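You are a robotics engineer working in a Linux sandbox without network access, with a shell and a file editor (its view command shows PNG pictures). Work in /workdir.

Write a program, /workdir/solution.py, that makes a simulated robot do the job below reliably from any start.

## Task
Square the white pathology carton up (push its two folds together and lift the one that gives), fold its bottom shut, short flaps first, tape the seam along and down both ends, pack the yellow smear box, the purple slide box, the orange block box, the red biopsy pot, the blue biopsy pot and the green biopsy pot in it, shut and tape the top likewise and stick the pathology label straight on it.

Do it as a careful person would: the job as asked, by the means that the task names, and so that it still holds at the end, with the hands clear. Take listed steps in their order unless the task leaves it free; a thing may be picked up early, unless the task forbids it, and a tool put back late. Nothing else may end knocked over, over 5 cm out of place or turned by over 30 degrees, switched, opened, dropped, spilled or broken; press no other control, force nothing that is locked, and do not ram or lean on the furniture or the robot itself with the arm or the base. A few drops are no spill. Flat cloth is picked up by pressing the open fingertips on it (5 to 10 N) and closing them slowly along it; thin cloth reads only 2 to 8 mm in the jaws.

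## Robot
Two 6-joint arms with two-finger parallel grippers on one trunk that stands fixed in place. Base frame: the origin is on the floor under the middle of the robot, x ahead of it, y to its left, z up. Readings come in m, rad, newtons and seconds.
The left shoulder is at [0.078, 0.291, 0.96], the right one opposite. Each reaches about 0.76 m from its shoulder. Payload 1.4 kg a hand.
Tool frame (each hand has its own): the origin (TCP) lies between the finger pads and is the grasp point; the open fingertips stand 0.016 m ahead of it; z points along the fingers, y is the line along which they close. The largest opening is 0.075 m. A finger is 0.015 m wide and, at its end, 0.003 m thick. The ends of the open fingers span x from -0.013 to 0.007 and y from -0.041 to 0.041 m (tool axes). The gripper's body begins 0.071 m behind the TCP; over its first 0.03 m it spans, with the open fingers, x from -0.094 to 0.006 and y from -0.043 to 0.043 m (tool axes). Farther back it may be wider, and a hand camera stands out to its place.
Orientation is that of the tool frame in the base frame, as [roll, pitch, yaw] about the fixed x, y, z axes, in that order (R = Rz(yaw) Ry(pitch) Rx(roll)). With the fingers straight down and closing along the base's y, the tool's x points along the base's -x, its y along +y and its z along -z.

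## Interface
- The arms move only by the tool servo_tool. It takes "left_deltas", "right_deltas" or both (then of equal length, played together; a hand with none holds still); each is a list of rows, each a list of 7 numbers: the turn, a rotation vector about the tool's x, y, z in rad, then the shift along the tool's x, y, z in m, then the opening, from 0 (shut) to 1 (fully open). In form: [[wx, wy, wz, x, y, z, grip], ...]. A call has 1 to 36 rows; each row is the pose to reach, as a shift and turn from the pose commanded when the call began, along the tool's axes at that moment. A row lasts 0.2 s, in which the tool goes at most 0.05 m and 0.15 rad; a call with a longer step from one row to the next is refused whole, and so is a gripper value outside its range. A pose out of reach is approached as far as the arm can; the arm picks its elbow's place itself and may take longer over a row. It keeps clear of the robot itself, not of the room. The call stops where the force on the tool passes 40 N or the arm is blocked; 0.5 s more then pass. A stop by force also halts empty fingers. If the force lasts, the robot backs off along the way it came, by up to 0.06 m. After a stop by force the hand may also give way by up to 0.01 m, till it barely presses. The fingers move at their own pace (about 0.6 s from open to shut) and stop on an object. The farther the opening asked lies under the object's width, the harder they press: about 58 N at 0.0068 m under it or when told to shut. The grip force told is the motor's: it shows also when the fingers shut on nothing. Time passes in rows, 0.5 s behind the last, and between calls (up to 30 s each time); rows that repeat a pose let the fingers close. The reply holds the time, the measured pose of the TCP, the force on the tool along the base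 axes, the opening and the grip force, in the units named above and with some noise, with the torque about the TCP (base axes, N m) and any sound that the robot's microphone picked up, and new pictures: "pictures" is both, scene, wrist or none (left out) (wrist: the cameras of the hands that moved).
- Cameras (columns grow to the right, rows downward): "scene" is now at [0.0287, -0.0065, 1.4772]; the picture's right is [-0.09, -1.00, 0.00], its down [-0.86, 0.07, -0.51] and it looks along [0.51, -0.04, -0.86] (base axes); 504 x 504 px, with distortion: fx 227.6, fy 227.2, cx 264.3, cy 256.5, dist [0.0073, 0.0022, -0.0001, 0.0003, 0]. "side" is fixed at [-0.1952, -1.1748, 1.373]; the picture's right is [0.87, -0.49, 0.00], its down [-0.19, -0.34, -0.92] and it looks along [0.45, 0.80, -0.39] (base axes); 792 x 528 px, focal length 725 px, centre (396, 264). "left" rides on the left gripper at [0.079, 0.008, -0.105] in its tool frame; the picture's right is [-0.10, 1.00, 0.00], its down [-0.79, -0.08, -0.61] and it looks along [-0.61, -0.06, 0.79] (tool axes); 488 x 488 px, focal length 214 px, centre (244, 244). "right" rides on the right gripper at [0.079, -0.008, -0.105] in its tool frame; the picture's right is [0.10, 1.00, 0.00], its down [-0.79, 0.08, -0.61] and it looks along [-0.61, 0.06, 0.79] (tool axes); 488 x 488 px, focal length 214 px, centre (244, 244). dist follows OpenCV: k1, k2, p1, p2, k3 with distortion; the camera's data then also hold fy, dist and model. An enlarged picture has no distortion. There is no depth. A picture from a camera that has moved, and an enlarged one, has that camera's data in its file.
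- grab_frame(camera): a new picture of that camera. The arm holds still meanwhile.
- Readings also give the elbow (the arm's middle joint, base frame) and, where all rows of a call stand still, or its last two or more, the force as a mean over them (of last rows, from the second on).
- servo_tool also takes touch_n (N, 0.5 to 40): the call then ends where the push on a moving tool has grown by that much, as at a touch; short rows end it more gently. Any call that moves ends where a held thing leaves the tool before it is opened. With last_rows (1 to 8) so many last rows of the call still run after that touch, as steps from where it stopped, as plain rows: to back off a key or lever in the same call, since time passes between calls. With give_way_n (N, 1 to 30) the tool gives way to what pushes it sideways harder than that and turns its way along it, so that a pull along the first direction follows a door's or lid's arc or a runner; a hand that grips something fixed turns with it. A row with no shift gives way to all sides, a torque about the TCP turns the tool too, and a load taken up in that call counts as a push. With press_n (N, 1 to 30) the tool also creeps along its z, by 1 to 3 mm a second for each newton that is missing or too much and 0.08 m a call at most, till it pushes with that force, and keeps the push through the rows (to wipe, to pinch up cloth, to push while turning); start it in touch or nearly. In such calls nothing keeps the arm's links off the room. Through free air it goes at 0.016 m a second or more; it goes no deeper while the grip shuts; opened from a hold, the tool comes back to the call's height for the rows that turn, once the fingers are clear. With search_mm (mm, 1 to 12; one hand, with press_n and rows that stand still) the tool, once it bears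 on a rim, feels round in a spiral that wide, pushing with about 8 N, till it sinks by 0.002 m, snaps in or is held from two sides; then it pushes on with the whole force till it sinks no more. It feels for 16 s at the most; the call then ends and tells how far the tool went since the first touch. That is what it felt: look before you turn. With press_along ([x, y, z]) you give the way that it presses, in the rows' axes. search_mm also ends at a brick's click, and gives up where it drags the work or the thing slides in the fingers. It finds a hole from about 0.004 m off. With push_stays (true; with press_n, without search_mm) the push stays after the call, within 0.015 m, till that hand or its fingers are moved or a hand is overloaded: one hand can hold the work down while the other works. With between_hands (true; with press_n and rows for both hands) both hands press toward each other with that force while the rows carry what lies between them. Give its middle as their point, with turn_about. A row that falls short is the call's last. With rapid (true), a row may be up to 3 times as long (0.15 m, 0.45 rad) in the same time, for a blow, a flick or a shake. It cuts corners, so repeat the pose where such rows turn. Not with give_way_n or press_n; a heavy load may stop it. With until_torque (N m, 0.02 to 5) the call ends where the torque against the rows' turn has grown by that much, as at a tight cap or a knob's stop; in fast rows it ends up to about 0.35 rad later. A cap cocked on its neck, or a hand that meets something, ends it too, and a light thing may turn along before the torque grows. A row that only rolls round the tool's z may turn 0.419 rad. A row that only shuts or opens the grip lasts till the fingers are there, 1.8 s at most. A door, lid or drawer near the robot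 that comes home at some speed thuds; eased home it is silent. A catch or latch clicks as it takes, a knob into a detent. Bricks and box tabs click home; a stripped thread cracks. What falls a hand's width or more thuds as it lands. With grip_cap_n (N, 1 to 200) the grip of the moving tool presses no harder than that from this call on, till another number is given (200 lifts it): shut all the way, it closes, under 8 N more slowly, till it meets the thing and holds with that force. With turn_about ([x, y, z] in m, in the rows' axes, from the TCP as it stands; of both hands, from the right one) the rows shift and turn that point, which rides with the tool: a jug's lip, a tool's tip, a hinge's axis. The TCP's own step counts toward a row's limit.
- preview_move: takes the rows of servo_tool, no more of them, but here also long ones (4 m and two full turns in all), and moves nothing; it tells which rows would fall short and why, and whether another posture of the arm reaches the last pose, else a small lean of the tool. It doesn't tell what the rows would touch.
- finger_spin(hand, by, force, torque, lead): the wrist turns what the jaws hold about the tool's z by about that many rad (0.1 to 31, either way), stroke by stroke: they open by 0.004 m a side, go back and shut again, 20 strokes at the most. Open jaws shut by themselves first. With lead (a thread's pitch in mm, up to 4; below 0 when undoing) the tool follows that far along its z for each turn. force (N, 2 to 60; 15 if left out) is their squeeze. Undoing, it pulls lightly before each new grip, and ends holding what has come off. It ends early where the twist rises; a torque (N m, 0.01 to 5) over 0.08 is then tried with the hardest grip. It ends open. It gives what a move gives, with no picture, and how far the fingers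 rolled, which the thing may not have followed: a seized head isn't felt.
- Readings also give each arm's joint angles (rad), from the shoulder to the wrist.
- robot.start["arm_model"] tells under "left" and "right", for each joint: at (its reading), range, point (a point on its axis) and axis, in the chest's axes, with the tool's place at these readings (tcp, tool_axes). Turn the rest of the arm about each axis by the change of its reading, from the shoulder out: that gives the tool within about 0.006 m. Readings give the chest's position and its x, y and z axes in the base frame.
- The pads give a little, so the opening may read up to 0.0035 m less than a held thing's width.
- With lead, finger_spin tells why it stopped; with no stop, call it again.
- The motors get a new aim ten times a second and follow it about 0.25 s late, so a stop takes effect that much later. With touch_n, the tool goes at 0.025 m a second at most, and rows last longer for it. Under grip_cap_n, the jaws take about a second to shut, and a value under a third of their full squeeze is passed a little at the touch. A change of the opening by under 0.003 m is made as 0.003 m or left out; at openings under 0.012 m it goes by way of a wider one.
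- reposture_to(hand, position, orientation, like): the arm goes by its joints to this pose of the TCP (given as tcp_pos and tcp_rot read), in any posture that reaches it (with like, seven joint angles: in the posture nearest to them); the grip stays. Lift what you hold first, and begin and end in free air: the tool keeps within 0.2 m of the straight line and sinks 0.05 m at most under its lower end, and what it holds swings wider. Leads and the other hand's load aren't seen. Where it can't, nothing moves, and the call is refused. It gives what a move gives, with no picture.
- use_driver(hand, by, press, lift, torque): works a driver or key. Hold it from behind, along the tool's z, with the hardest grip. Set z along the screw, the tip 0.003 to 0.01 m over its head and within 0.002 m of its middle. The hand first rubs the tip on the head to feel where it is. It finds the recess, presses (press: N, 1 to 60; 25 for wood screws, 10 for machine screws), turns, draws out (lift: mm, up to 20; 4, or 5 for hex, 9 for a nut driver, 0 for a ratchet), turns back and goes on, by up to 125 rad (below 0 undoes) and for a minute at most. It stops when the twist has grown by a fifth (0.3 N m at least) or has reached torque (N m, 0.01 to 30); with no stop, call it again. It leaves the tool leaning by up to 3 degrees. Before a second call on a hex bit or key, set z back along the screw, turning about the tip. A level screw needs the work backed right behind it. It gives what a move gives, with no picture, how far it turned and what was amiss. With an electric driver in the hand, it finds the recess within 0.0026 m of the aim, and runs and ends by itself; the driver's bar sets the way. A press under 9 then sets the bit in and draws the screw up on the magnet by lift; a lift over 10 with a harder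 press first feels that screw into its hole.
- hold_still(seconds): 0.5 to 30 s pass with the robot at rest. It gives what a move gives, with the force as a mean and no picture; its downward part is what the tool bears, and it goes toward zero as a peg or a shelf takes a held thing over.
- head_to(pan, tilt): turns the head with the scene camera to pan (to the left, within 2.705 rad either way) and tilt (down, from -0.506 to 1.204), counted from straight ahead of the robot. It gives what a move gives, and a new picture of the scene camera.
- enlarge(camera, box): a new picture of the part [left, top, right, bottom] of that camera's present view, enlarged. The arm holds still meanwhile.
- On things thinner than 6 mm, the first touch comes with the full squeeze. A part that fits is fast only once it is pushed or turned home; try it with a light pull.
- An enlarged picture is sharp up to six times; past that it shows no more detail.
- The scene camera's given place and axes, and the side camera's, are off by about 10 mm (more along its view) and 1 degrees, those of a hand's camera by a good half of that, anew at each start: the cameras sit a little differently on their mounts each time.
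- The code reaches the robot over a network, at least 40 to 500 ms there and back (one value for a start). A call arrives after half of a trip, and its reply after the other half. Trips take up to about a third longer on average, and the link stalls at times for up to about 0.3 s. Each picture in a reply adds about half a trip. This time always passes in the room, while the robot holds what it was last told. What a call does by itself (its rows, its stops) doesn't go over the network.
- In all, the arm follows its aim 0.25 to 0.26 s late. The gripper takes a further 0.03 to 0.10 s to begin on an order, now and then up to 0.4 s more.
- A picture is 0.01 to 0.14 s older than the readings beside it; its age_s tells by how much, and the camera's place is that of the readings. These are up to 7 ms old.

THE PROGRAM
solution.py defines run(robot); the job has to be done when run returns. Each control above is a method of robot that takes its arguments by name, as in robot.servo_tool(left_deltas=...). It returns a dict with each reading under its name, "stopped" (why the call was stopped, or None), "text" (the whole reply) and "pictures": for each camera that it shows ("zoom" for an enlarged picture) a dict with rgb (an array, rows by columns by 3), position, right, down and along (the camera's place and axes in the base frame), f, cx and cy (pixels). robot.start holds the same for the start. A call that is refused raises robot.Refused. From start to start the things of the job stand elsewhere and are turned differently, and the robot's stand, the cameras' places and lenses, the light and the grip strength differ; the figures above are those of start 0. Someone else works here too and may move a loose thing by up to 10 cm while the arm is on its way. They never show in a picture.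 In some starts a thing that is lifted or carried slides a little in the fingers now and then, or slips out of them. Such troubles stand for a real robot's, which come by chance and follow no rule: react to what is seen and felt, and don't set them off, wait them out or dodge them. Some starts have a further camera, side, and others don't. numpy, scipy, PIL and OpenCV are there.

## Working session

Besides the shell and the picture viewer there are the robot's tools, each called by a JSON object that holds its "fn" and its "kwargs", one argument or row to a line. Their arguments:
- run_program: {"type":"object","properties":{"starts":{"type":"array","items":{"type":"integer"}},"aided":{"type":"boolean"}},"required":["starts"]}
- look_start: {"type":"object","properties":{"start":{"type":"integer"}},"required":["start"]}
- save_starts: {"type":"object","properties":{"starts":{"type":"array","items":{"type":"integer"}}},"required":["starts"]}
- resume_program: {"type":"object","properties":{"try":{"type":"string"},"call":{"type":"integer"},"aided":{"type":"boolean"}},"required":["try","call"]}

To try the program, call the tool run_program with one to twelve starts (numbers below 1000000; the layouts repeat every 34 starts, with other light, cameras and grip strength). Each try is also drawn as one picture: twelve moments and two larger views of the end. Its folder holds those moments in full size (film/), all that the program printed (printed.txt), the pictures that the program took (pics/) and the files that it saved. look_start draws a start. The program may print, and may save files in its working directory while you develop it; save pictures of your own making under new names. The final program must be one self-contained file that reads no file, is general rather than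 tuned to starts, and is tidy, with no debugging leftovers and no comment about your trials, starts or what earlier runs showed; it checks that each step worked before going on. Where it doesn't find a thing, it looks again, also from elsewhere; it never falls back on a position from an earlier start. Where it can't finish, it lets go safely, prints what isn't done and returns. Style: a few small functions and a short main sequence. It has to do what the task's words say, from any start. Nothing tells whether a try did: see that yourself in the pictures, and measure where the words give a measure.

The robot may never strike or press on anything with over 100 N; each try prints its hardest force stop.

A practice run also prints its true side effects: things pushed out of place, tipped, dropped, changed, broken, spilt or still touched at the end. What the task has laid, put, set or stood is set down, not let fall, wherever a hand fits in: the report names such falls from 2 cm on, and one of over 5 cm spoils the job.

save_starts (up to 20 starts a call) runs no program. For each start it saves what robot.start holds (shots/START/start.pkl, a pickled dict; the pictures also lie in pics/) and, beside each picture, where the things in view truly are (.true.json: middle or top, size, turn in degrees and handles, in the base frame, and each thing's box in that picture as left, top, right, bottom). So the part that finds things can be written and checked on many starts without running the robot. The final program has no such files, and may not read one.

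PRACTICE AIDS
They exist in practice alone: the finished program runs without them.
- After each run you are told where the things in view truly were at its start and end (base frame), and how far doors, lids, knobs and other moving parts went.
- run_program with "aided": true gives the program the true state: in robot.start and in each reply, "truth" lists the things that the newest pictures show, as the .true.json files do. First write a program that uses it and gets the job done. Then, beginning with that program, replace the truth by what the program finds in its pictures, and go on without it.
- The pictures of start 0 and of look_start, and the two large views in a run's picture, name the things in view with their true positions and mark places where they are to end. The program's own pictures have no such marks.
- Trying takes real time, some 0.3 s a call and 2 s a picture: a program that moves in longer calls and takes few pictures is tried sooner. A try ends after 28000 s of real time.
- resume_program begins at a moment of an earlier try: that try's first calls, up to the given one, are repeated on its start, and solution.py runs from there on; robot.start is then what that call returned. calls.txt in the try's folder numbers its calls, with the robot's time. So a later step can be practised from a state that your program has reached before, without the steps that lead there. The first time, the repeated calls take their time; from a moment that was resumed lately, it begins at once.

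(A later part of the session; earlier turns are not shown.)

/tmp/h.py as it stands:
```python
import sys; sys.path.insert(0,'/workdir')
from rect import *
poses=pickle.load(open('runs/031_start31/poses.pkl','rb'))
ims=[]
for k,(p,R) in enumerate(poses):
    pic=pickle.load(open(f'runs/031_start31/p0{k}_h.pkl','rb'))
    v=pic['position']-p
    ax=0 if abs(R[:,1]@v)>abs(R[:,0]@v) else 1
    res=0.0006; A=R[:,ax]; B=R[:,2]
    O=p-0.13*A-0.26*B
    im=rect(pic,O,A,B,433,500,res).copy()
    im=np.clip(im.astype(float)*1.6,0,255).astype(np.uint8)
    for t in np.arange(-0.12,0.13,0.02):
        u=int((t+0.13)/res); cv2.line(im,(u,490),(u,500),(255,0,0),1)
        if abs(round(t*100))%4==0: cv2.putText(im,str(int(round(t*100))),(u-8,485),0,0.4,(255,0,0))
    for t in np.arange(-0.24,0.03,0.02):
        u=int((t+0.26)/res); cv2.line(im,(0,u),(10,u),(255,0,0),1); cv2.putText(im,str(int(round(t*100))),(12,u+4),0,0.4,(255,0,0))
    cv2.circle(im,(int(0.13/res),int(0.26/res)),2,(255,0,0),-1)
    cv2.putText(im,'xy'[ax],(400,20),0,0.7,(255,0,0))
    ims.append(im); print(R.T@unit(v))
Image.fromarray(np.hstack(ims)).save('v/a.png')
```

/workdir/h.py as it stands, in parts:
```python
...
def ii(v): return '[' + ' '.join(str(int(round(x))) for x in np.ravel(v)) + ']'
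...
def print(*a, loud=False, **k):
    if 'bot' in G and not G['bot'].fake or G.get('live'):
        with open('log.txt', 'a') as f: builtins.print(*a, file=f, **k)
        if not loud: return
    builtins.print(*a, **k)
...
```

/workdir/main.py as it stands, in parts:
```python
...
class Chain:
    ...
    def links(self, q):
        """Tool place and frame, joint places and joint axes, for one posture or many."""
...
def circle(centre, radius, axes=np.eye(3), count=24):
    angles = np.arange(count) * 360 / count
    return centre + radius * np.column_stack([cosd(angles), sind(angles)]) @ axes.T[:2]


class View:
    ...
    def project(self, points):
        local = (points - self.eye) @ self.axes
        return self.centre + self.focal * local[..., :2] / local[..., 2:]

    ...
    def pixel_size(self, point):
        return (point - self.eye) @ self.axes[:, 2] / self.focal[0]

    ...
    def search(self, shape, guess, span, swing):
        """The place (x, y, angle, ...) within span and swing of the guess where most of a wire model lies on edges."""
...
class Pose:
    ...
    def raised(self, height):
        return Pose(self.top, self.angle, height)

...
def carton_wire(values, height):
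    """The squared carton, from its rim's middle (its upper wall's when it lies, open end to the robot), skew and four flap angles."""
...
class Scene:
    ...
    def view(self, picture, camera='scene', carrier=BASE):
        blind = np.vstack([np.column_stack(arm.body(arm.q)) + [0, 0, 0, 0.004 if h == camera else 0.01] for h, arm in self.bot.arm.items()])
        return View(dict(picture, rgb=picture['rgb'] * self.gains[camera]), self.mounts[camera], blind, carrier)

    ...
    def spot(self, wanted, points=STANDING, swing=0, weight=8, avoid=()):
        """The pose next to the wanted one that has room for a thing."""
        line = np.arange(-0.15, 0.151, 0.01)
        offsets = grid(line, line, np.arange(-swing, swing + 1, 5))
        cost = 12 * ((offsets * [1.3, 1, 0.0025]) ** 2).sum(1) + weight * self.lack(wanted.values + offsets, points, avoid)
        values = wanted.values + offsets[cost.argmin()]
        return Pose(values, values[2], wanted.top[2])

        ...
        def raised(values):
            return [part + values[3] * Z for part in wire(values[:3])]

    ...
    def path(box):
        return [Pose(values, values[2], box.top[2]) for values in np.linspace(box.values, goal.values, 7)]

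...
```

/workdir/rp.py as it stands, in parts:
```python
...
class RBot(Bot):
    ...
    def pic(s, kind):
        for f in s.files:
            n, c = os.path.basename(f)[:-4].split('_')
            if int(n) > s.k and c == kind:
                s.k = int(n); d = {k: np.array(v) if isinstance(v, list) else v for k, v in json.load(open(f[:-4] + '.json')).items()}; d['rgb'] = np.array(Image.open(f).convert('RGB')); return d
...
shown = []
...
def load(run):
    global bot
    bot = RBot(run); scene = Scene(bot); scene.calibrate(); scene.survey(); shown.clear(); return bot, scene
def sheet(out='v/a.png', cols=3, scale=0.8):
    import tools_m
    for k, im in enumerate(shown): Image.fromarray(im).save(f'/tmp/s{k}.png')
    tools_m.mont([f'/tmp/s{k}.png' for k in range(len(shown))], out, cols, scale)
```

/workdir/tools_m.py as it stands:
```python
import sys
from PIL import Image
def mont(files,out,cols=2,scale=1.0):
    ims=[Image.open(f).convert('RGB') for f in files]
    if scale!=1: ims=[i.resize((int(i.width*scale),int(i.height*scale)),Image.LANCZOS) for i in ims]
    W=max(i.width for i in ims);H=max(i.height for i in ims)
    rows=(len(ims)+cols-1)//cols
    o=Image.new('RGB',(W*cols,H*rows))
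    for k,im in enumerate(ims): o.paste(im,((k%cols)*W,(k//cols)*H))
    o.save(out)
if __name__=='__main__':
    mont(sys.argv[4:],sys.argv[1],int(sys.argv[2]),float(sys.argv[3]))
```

```bash
cd /workdir; cat src/d_tape.py
```

```text
# ---------------------------------------------------------------- the tape

GRIPPED = np.diag([1., -1, -1])
TAPING_HOLD = 0.05, GRIPPED
ROLLER = np.array([0.2345, -0.034, 0])


def gun_shape(place, axes):
    """Spheres that cover the tape gun, for a tool that is at place on its handle with these axes."""
    roll = [((0.126 + 0.04 * cosd(a), 0.025 + 0.04 * sind(a), z) for z in (-0.015, 0.015)) for a in range(0, 360, 45)]
    shape = beads(((-0.05, 0, 0), (0.07, 0, 0), 0.015), ((0.2345, -0.034, -0.016), (0.2345, -0.034, 0.016), 0.013),
                  ((0.07, 0, -0.023), (0.23, -0.03, -0.023), 0.006), *[(*ends, 0.014) for ends in roll])
    return np.column_stack([(shape[:, :3] - [place, 0, 0]) @ axes, shape[:, 3]])


def on_handle(gun, place, axes, up=0):
    """The right hand's pose on the handle of the lying gun."""
    return gun.at(place, 0, up), gun.axes @ axes


def handle_leeway(bot, place, axes, *guns):
    return bot.leeway('right', [on_handle(gun, place, axes, up) for gun in guns for up in (0, 0.05)], 0.9, GUN)


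def carrying(bot, *guns):
    """The hold (place, axes) from behind the handle with which the hand best reaches the gun at these poses."""
    holds = {pitch: (0.03, lean(*np.eye(3)[:2], pitch)) for pitch in (0, 15, -15, 30, -30, 42)}
    return holds[max(holds, key=lambda pitch: handle_leeway(bot, *holds[pitch], *guns) - abs(pitch) / 4000)]


def take_gun(bot, scene, hold):
    """Lift the gun by its handle; hold gives the hold for the gun's pose."""
    arm = bot.arm['right']
    arm.tip = np.zeros(3)
    for _ in range(3):
        gun = approach(bot, scene.find_gun, lambda gun: {'right': (*on_handle(gun, *hold(gun), 0.05), 0.9)},
                       lambda: scene.close_up(scene.hand_view('right'), gun_wire, scene.gun))
        scene.hold = place, axes = hold(gun)
        bot.go('right', *on_handle(gun, place, axes), speed=0.06)
        bot.settle('right')
        bot.go('right', grip=0, rest=4, grip_cap_n=200)
        if arm.holds(0.022):
            arm.take(4.1, np.array([0.117 - place, 0.01, 0]) @ axes, gun_shape(place, axes))
            bot.go('right', *on_handle(gun, place, axes, 0.035), speed=0.08)
            if arm.holds(0.022):
                for name in GUN:
                    del bot.things[name]
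                return
        arm.drop()
        bot.move({'right': [(None, None, 0.9), (None,), on_handle(gun, place, axes, 0.06)]})
    raise Trouble('the tape gun does not stay in the hand')


def lay_gun(bot, scene, gun):
    put_down(bot, 'right', *on_handle(gun, *scene.hold), 0.8)
    scene.expect_gun(gun)


def gun_rest(bot, scene):
    """A free place where the hand can lay the gun down and take it the other way round."""
    arm = bot.arm['right']
    radius, facing, roll = grid(np.arange(0.24, 0.45, 0.02), np.arange(-90, 50, 3), [-104, -90, -76, 76, 90, 104]).T
    places = np.column_stack([arm.chain.points[0, :2] + radius[:, None] * np.column_stack([cosd(facing), sind(facing)]), facing + roll])
    points = np.vstack([patch(0.06, 0.055) + [0.13, 0.025, 0], patch(0.04, 0.025) + [0.21, -0.025, 0], patch(0.06, 0.025)]) + (TABLE + 0.025) * Z
    work = [scene.spot(pose).block(0.085, 0.125, 0, 1) for pose in (FOLDING, TAPING)]
    room = scene.room(poses_spread(places, points), np.arange(len(points)) < 81, [scene.box.block(0.08, 0.115, -1, 1), bot.things['feeder'], *work])
    cost = 10 * (0.045 - room).clip(0) + 0.2 * np.linalg.norm(places[:, :2] - scene.home.top[:2], axis=1)
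    with arm.bare():
        for values in places[cost.argsort()[:400]]:
            gun = Pose(values, values[2], TABLE + 0.029)
            if all(handle_leeway(bot, *hold, gun) > 0.003 for hold in (TAPING_HOLD, scene.hold)):
                dev('rest', gun.values, room[(places == values).all(1)][0])
                return gun
    raise Trouble('there is no room to turn the tape gun')


def turn_gun(bot, scene):
    """Lay the gun so that the hand can take it the other way round, which the wrist needs for taping."""
    take_gun(bot, scene, lambda gun: carrying(bot, gun))
    scene.home = scene.home if scene.rest else scene.gun
    scene.rest = gun_rest(bot, scene)
    lay_gun(bot, scene, scene.rest)


def fetch_gun(bot, scene):
    def hold(gun):
        if handle_leeway(bot, *TAPING_HOLD, gun) < -0.012:
            raise Unseen('the tape gun does not lie ready')
        return TAPING_HOLD

    try:
        take_gun(bot, scene, hold)
    except Unseen:
        turn_gun(bot, scene)
        take_gun(bot, scene, hold)


def return_gun(bot, scene):
    """Put the gun back where it lay when it was first taken."""
    for _ in range(3):
        take_gun(bot, scene, lambda gun: carrying(bot, gun, scene.home))
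        lay_gun(bot, scene, scene.home)
        bot.park()
        if scene.find_gun().off(scene.home) < 0.045:
            return
    raise Trouble('the tape gun is not back in its place')


def roll_along(bot, stops, into, force, drag=NO_PUSH):
    """Roll the tape on along a face through the stops (p, R), at the depth that is felt."""
    arm = bot.arm['right']
    for p, R in stops:
        bot.go('right', p + into * ((arm.goal - p) @ into), R, push=force * into + drag, speed=0.04, rest=0)
        arm.learn(into)
        dev('roll', arm.at - p)
        if abs((arm.goal - p) @ into) > 0.035:
            raise Trouble('the roller has lost the carton')


def tape_up(bot, box, gun):
    """Roll the tape up the right end, and bring the roller round the edge without pressing on it."""
    arm, V = bot.arm['right'], box.V
    R = gun(next((tilt for tilt in (-25, -22) if arm.reaches((box.at(0, -0.15, -0.047), gun(tilt)), (box.at(0, -0.135, 0.02), gun(tilt)))), -19))
    bot.go('right', box.at(0, -0.15, -0.047), R, speed=0.1)
    bot.settle('right', tries=3)
    bot.go('right', box.at(0, -0.128, -0.05), speed=0.04)
    roll_along(bot, [(box.at(0, -0.125, z), R) for z in (-0.05, -0.04, -0.03, -0.02, -0.01)], V, 7)
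    p = arm.goal
    bot.move({'right': [(p + 0.01 * Z, None, None, 4 * V), (p + 0.02 * Z, None, None, V), (p + 0.034 * Z + 0.004 * V, None, None, NO_PUSH)]}, speed=0.03)
    bot.settle('right', within=0.006)
    bot.go('right', p + 0.034 * Z + 0.024 * V, speed=0.03)
    bot.settle('right', within=0.006)


def hold_down(bot, box, u, v, skew, pitch, tilt):
    """Move the left fingers to another place on the carton's top, and hold it down there."""
    askew = box.moved(0, 0, 0, skew)
    bot.move({'left': [(None, None, None, NO_PUSH), (bot.arm['left'].goal + 0.025 * Z,),
                       (box.at(u, v, 0.03), lean(-askew.V, askew.U, pitch, tilt), 0), (box.at(u, v, 0.015),)]}, speed=0.08)
    bot.settle('left')
    bot.move({'left': [(box.at(u, v, 0.003),), (None, None, None, -18 * Z)]}, speed=0.04)


def tape_along(bot, box, gun):
    """Roll the tape along the seam. The left fingers make room, and then hold near the seam again, lest the carton turn round them."""
    roll_along(bot, [(box.at(0, -0.098, 0.014), gun(-25))], -Z, 3)
    roll_along(bot, [(box.at(0, v, 0.014), gun(-25)) for v in (-0.096, -0.08, -0.06, -0.04, -0.02)], -Z, 8)
    hold_down(bot, box, 0.063, 0.065, -18, 56, -45)
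    dev('beside')
    roll_along(bot, [(box.at(0, v, 0.014), gun(tilt)) for v, tilt in ((0, -20), (0.02, -10), (0.04, 0), (0.06, 15), (0.08, 28), (0.098, 38))], -Z, 8)
    hold_down(bot, box, 0.023, 0.028, -35, 62, -35)
    dev('behind')


def tape_down(bot, box, gun):
    """Bring the roller round the far edge, roll the tape down the left end, and tilt the gun until its blade cuts."""
    arm, V = bot.arm['right'], box.V
    p = arm.goal
    steep = max(tilt for tilt in (46, 50, 54, 58) if tilt == 46 or arm.reaches((box.at(0, 0.11, -0.065), gun(tilt)), (box.at(0, 0.13, -0.02), gun(tilt))))
    dev('say', 'steep', steep)
    bot.move({'right': [(p + 0.008 * V, None, None, -3 * Z), (p + 0.02 * V, None, None, NO_PUSH)]}, speed=0.03)
    for beyond in (0.035, 0.047, 0.059):
        bot.go('right', p + beyond * V - 0.006 * Z, gun(46), push=NO_PUSH, speed=0.03)
        bot.track([{'right': (p + beyond * V - 0.03 * Z, gun(steep), None, NO_PUSH)}], speed=0.03, within=0.003, most=3)
        dev('roll', arm.at - arm.goal)
        if arm.at[2] < p[2] - 0.02:
            break
    down = (arm.goal - box.top)[2]
    bot.go('left', push=4 * V - 18 * Z)
    for force in (2, 6):
        roll_along(bot, [(box.at(0, 0.125, down), gun(steep))], -V, force)
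    roll_along(bot, [(box.at(0, 0.125, down - z), gun(steep)) for z in (0.005, 0.012, 0.02, 0.03, 0.04)], -V, 6, -1.5 * Z)
    dev('rolled')
    for tilt in (48, 40, 32, 24):
        bot.go('right', R=gun(tilt), push=-4 * V, spin=0.3)
        dev('cut', tilt)
        if bot.heard('snap'):
            break
    bot.move({'right': [(None, None, None, NO_PUSH), (arm.goal + 0.02 * V, gun(42)), (arm.goal + 0.02 * V + 0.1 * Z, gun(20))]}, speed=0.08)


def tape(bot, scene):
    """Hold the long flaps shut, and run one strip up the right end, along the seam and down the left end."""
    def gun(tilt):
        aside = np.interp(tilt, [38, 55], [0, 1]) * np.interp(box.top[2], [UPRIGHT, UPTURNED], [6, -1])
        return turn(np.radians(aside) * box.V) @ np.column_stack([-Z, -box.V, -box.U]) @ yawed(tilt) @ lie.T

    left, right = bot.arm['left'], bot.arm['right']
    shift_box(bot, scene, TAPING, 0.035)
    bot.park('right')
    box = hold_shut(bot, scene)
    fetch_gun(bot, scene)
    right.tip, lie = GRIPPED @ (ROLLER - [TAPING_HOLD[0], 0, 0]), GRIPPED
    bot.travel('right', box.at(-0.1, -0.17, -0.01), gun(-25), speed=0.18)
    middle, lie = scene.sight_gun(*TAPING_HOLD)
    right.tip, lie = middle + lie @ ROLLER, GRIPPED @ turn(turn_of(GRIPPED @ lie) / 2)
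    dev('roller')
    tape_up(bot, box, gun)
    tape_along(bot, box, gun)
    scene.taped = True
    tape_down(bot, box, gun)
    dev('taped')
    bot.move({'left': [(None, None, None, NO_PUSH), (left.goal + 0.03 * Z,), (left.goal + 0.04 * Z + 0.07 * box.U,)]})
    bot.park('left')
    lay_gun(bot, scene, scene.rest)
    bot.park()
    if not scene.shows_tape():
        raise Trouble('the seam is not taped')
```

```bash
cd /workdir && cat > t1.py <<'Q'
import rp
from rp import *
import multiprocessing
def one(s):
    run = f'runs/115_start{s}'
    m.dev = lambda *a: None
    bot, scene = load(run)
    goal = scene.spot(FOLDING.raised(UPTURNED), swing=15)
    zs = [int(os.path.basename(f).split('_')[0]) for f in bot.files if 'zoom' in f]
    out = []
    for a, b in zip(zs, zs[1:]):
        if b - a > 12 and 200 < b < 420:
            bot.k = b - 1; view = scene.view(bot.pic('zoom')); wire = lambda v: carton_wire(v, UPTURNED)
            g = np.r_[goal.values, 0, 0, 0, 0, 0]
            v, seen, found = fit(wire, view.search(wire, g, 0.11, 15), [0.01, 0.01, 4, 3, 6, 6, 6, 6], [view], (7, 4, 3))
            sh = found.sum() / (seen.sum() + 4)
            if sh > 0.75: return s, b, ii(goal.values * [1000, 1000, 1]), ii((v[:3] - goal.values) * [1000, 1000, 1]), ii(v[3:]), round(sh, 2)
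    return s, None
with multiprocessing.Pool(2) as p:
    for r in p.map(one, range(1000, 1012)): builtins.print(*r)
Q
OMP_NUM_THREADS=1 python t1.py
```

```text
1000 252 [425 0 20] [66 14 -2] [0 0 0 0 -1] 0.88
1001 251 [425 0 20] [85 26 -3] [-1 -3 0 0 -1] 0.92
1002 276 [435 -20 15] [4 -9 2] [0 -3 0 1 0] 0.92
1003 247 [425 0 20] [76 15 -1] [-1 -2 0 -2 0] 0.96
1004 275 [425 0 20] [74 23 0] [0 -3 0 -1 -2] 0.88
1005 346 [425 10 20] [32 6 -1] [-3 1 0 -2 -1] 0.88
1006 298 [425 30 20] [13 -6 1] [-1 0 -1 -1 -1] 0.94
1007 245 [425 0 20] [78 18 -2] [-1 -2 0 -2 0] 0.95
1008 269 [425 -10 20] [63 20 1] [0 -1 0 -1 -1] 0.93
1009 None
1010 247 [425 0 20] [43 5 2] [0 -1 -1 -1 0] 0.9
1011 253 [425 -10 20] [80 28 1] [-1 -4 0 -1 0] 0.91
```

```bash
cd /workdir && for s in 1006 1007; do echo == $s; ls runs/115_start$s/pics | grep -v scene | grep png | sort -n | awk -F_ '$1>560 && $1<760' | sed 's/.png//;s/_zoom//' | tr '\n' ' '; echo; done
```

```text
== 1006
562 564 568 584 586_left 588 591 593 595 597 599 601 603 617 620_left 623_left 625 628 630 632 634 636 638 640 654 657_left 660_left 662 665 667 669 671 673 675 677 691 694_left 697_left 699 702 704 706 708 710 712 714 728 731_left 734_left 736 739 741 743 745 747 749 751 
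== 1007
572 574 578 593 597_left 609 612_left 626 628_left 631_left 641 657 660_left 662_left 664 668 670 672 674_left 676 695 698_left 700_left 702 705 707 709 711 713 715 717 735 738_left 740_left 742 745 
```

```bash
cd /workdir && P=runs/115_start1006/pics; Q=runs/115_start1007/pics; python tools_m.py v/a.png 4 0.62 $P/586_left.png $P/588_zoom.png $P/591_zoom.png $P/595_zoom.png $Q/631_left.png $Q/641_zoom.png $Q/660_left.png $Q/662_left.png $Q/664_zoom.png $Q/668_zoom.png $Q/672_zoom.png $Q/674_left.png;  awk '$1>590 && $1<660 {printf "%s %s %s;", $1,$2,substr($4,1,1)}' runs/115_start1007/calls.txt
```

```text
591 959.8 s;592 961.1 s;593 962.0 s;594 965.5 s;595 966.7 h;596 967.0 e;597 969.5 s;598 969.7 g;599 970.9 s;600 973.8 s;601 974.0 g;602 976.4 s;603 977.6 s;604 978.7 s;605 979.8 s;606 981.7 s;607 982.8 s;608 986.5 s;609 988.6 s;610 989.8 h;611 990.0 e;612 993.4 s;613 994.7 s;614 995.6 s;615 996.7 s;616 997.8 s;617 998.9 s;618 1000.2 s;619 1001.0 s;620 1002.1 s;621 1003.2 s;622 1004.3 s;623 1007.0 s;624 1008.3 s;625 1009.8 s;626 1011.0 h;627 1011.2 e;628 1014.3 s;629 1015.8 s;630 1016.0 g;631 1019.0 s;632 1019.2 g;633 1022.0 h;634 1022.3 e;635 1025.7 s;636 1026.8 s;637 1027.9 h;638 1028.2 e;639 1030.0 h;640 1030.3 e;641 1032.2 h;642 1032.4 e;643 1035.9 s;644 1036.1 g;645 1040.0 h;646 1040.3 e;647 1042.2 s;648 1043.5 s;649 1044.8 s;650 1045.9 s;651 1047.8 s;652 1049.1 s;653 1050.0 s;654 1051.1 s;655 1052.2 s;656 1053.3 s;657 1054.5 s;658 1055.4 s;659 1056.5 s;
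```

View /workdir/v/a.png

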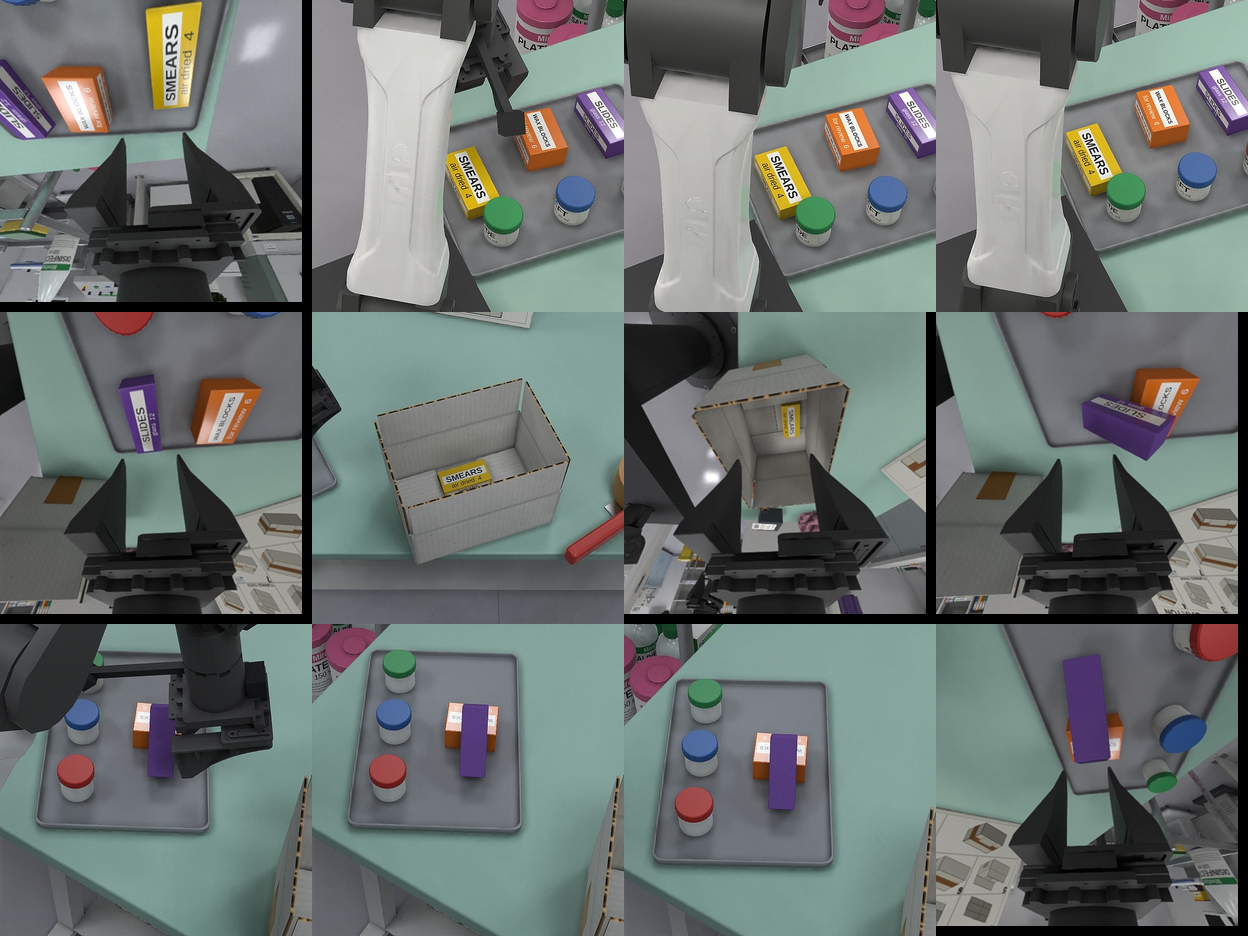

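```bash
cd /workdir
cat ed.py; cat > t2.py <<'Q'
from rp import *
bot, scene = load('runs/115_start1006')
for k in (590, 594):
    bot.k = k; view = scene.view(bot.pic('zoom'))
    img = np.ascontiguousarray(view.rgb.clip(0, 255).astype(np.uint8))
    for s in view.blind:
        if view.pixel_size(s[:3]) > 1e-5: cv2.circle(img, tuple(view.project(s[:3]).astype(int).tolist()), int(s[3] / view.pixel_size(s[:3])), (255, 0, 255), 1)
    shown.append(img)
for k in (589, 591, 595, 599):
    bot.k = k; view = scene.view(bot.pic('scene'))
    img = np.ascontiguousarray(view.rgb.clip(0, 255).astype(np.uint8))
    for s in view.blind:
        if view.pixel_size(s[:3]) > 1e-5: cv2.circle(img, tuple(view.project(s[:3]).astype(int).tolist()), int(s[3] / view.pixel_size(s[:3])), (255, 0, 255), 1)
    shown.append(img)
sheet()
for h in HANDS: builtins.print(bot.arm[h].chain.links(np.array([0, 0, 1.57, 0, 1.57, 0]))[2])
Q
python t2.py | tail -12
```

```text
def sub(p, *pairs):
    p='/workdir/'+p; s=open(p).read()
    for a,b in pairs:
        assert a in s, (p,a)
        s=s.replace(a,b)
    open(p,'w').write(s)
def between(p, a, b, new):
    p='/workdir/'+p; s=open(p).read(); i=s.index(a); j=s.index(b,i+1) if b else len(s)
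    open(p,'w').write(s[:i]+new+s[j:])
[[0.06  0.3   0.919]
 [0.08  0.3   0.96 ]
 [0.08  0.3   1.224]
 [0.325 0.3   1.284]
 [0.399 0.3   1.324]
 [0.434 0.3   1.284]]
[[ 0.06  -0.3    0.919]
 [ 0.08  -0.3    0.96 ]
 [ 0.08  -0.3    1.224]
 [ 0.325 -0.3    1.284]
 [ 0.399 -0.3    1.324]
 [ 0.434 -0.3    1.284]]
```

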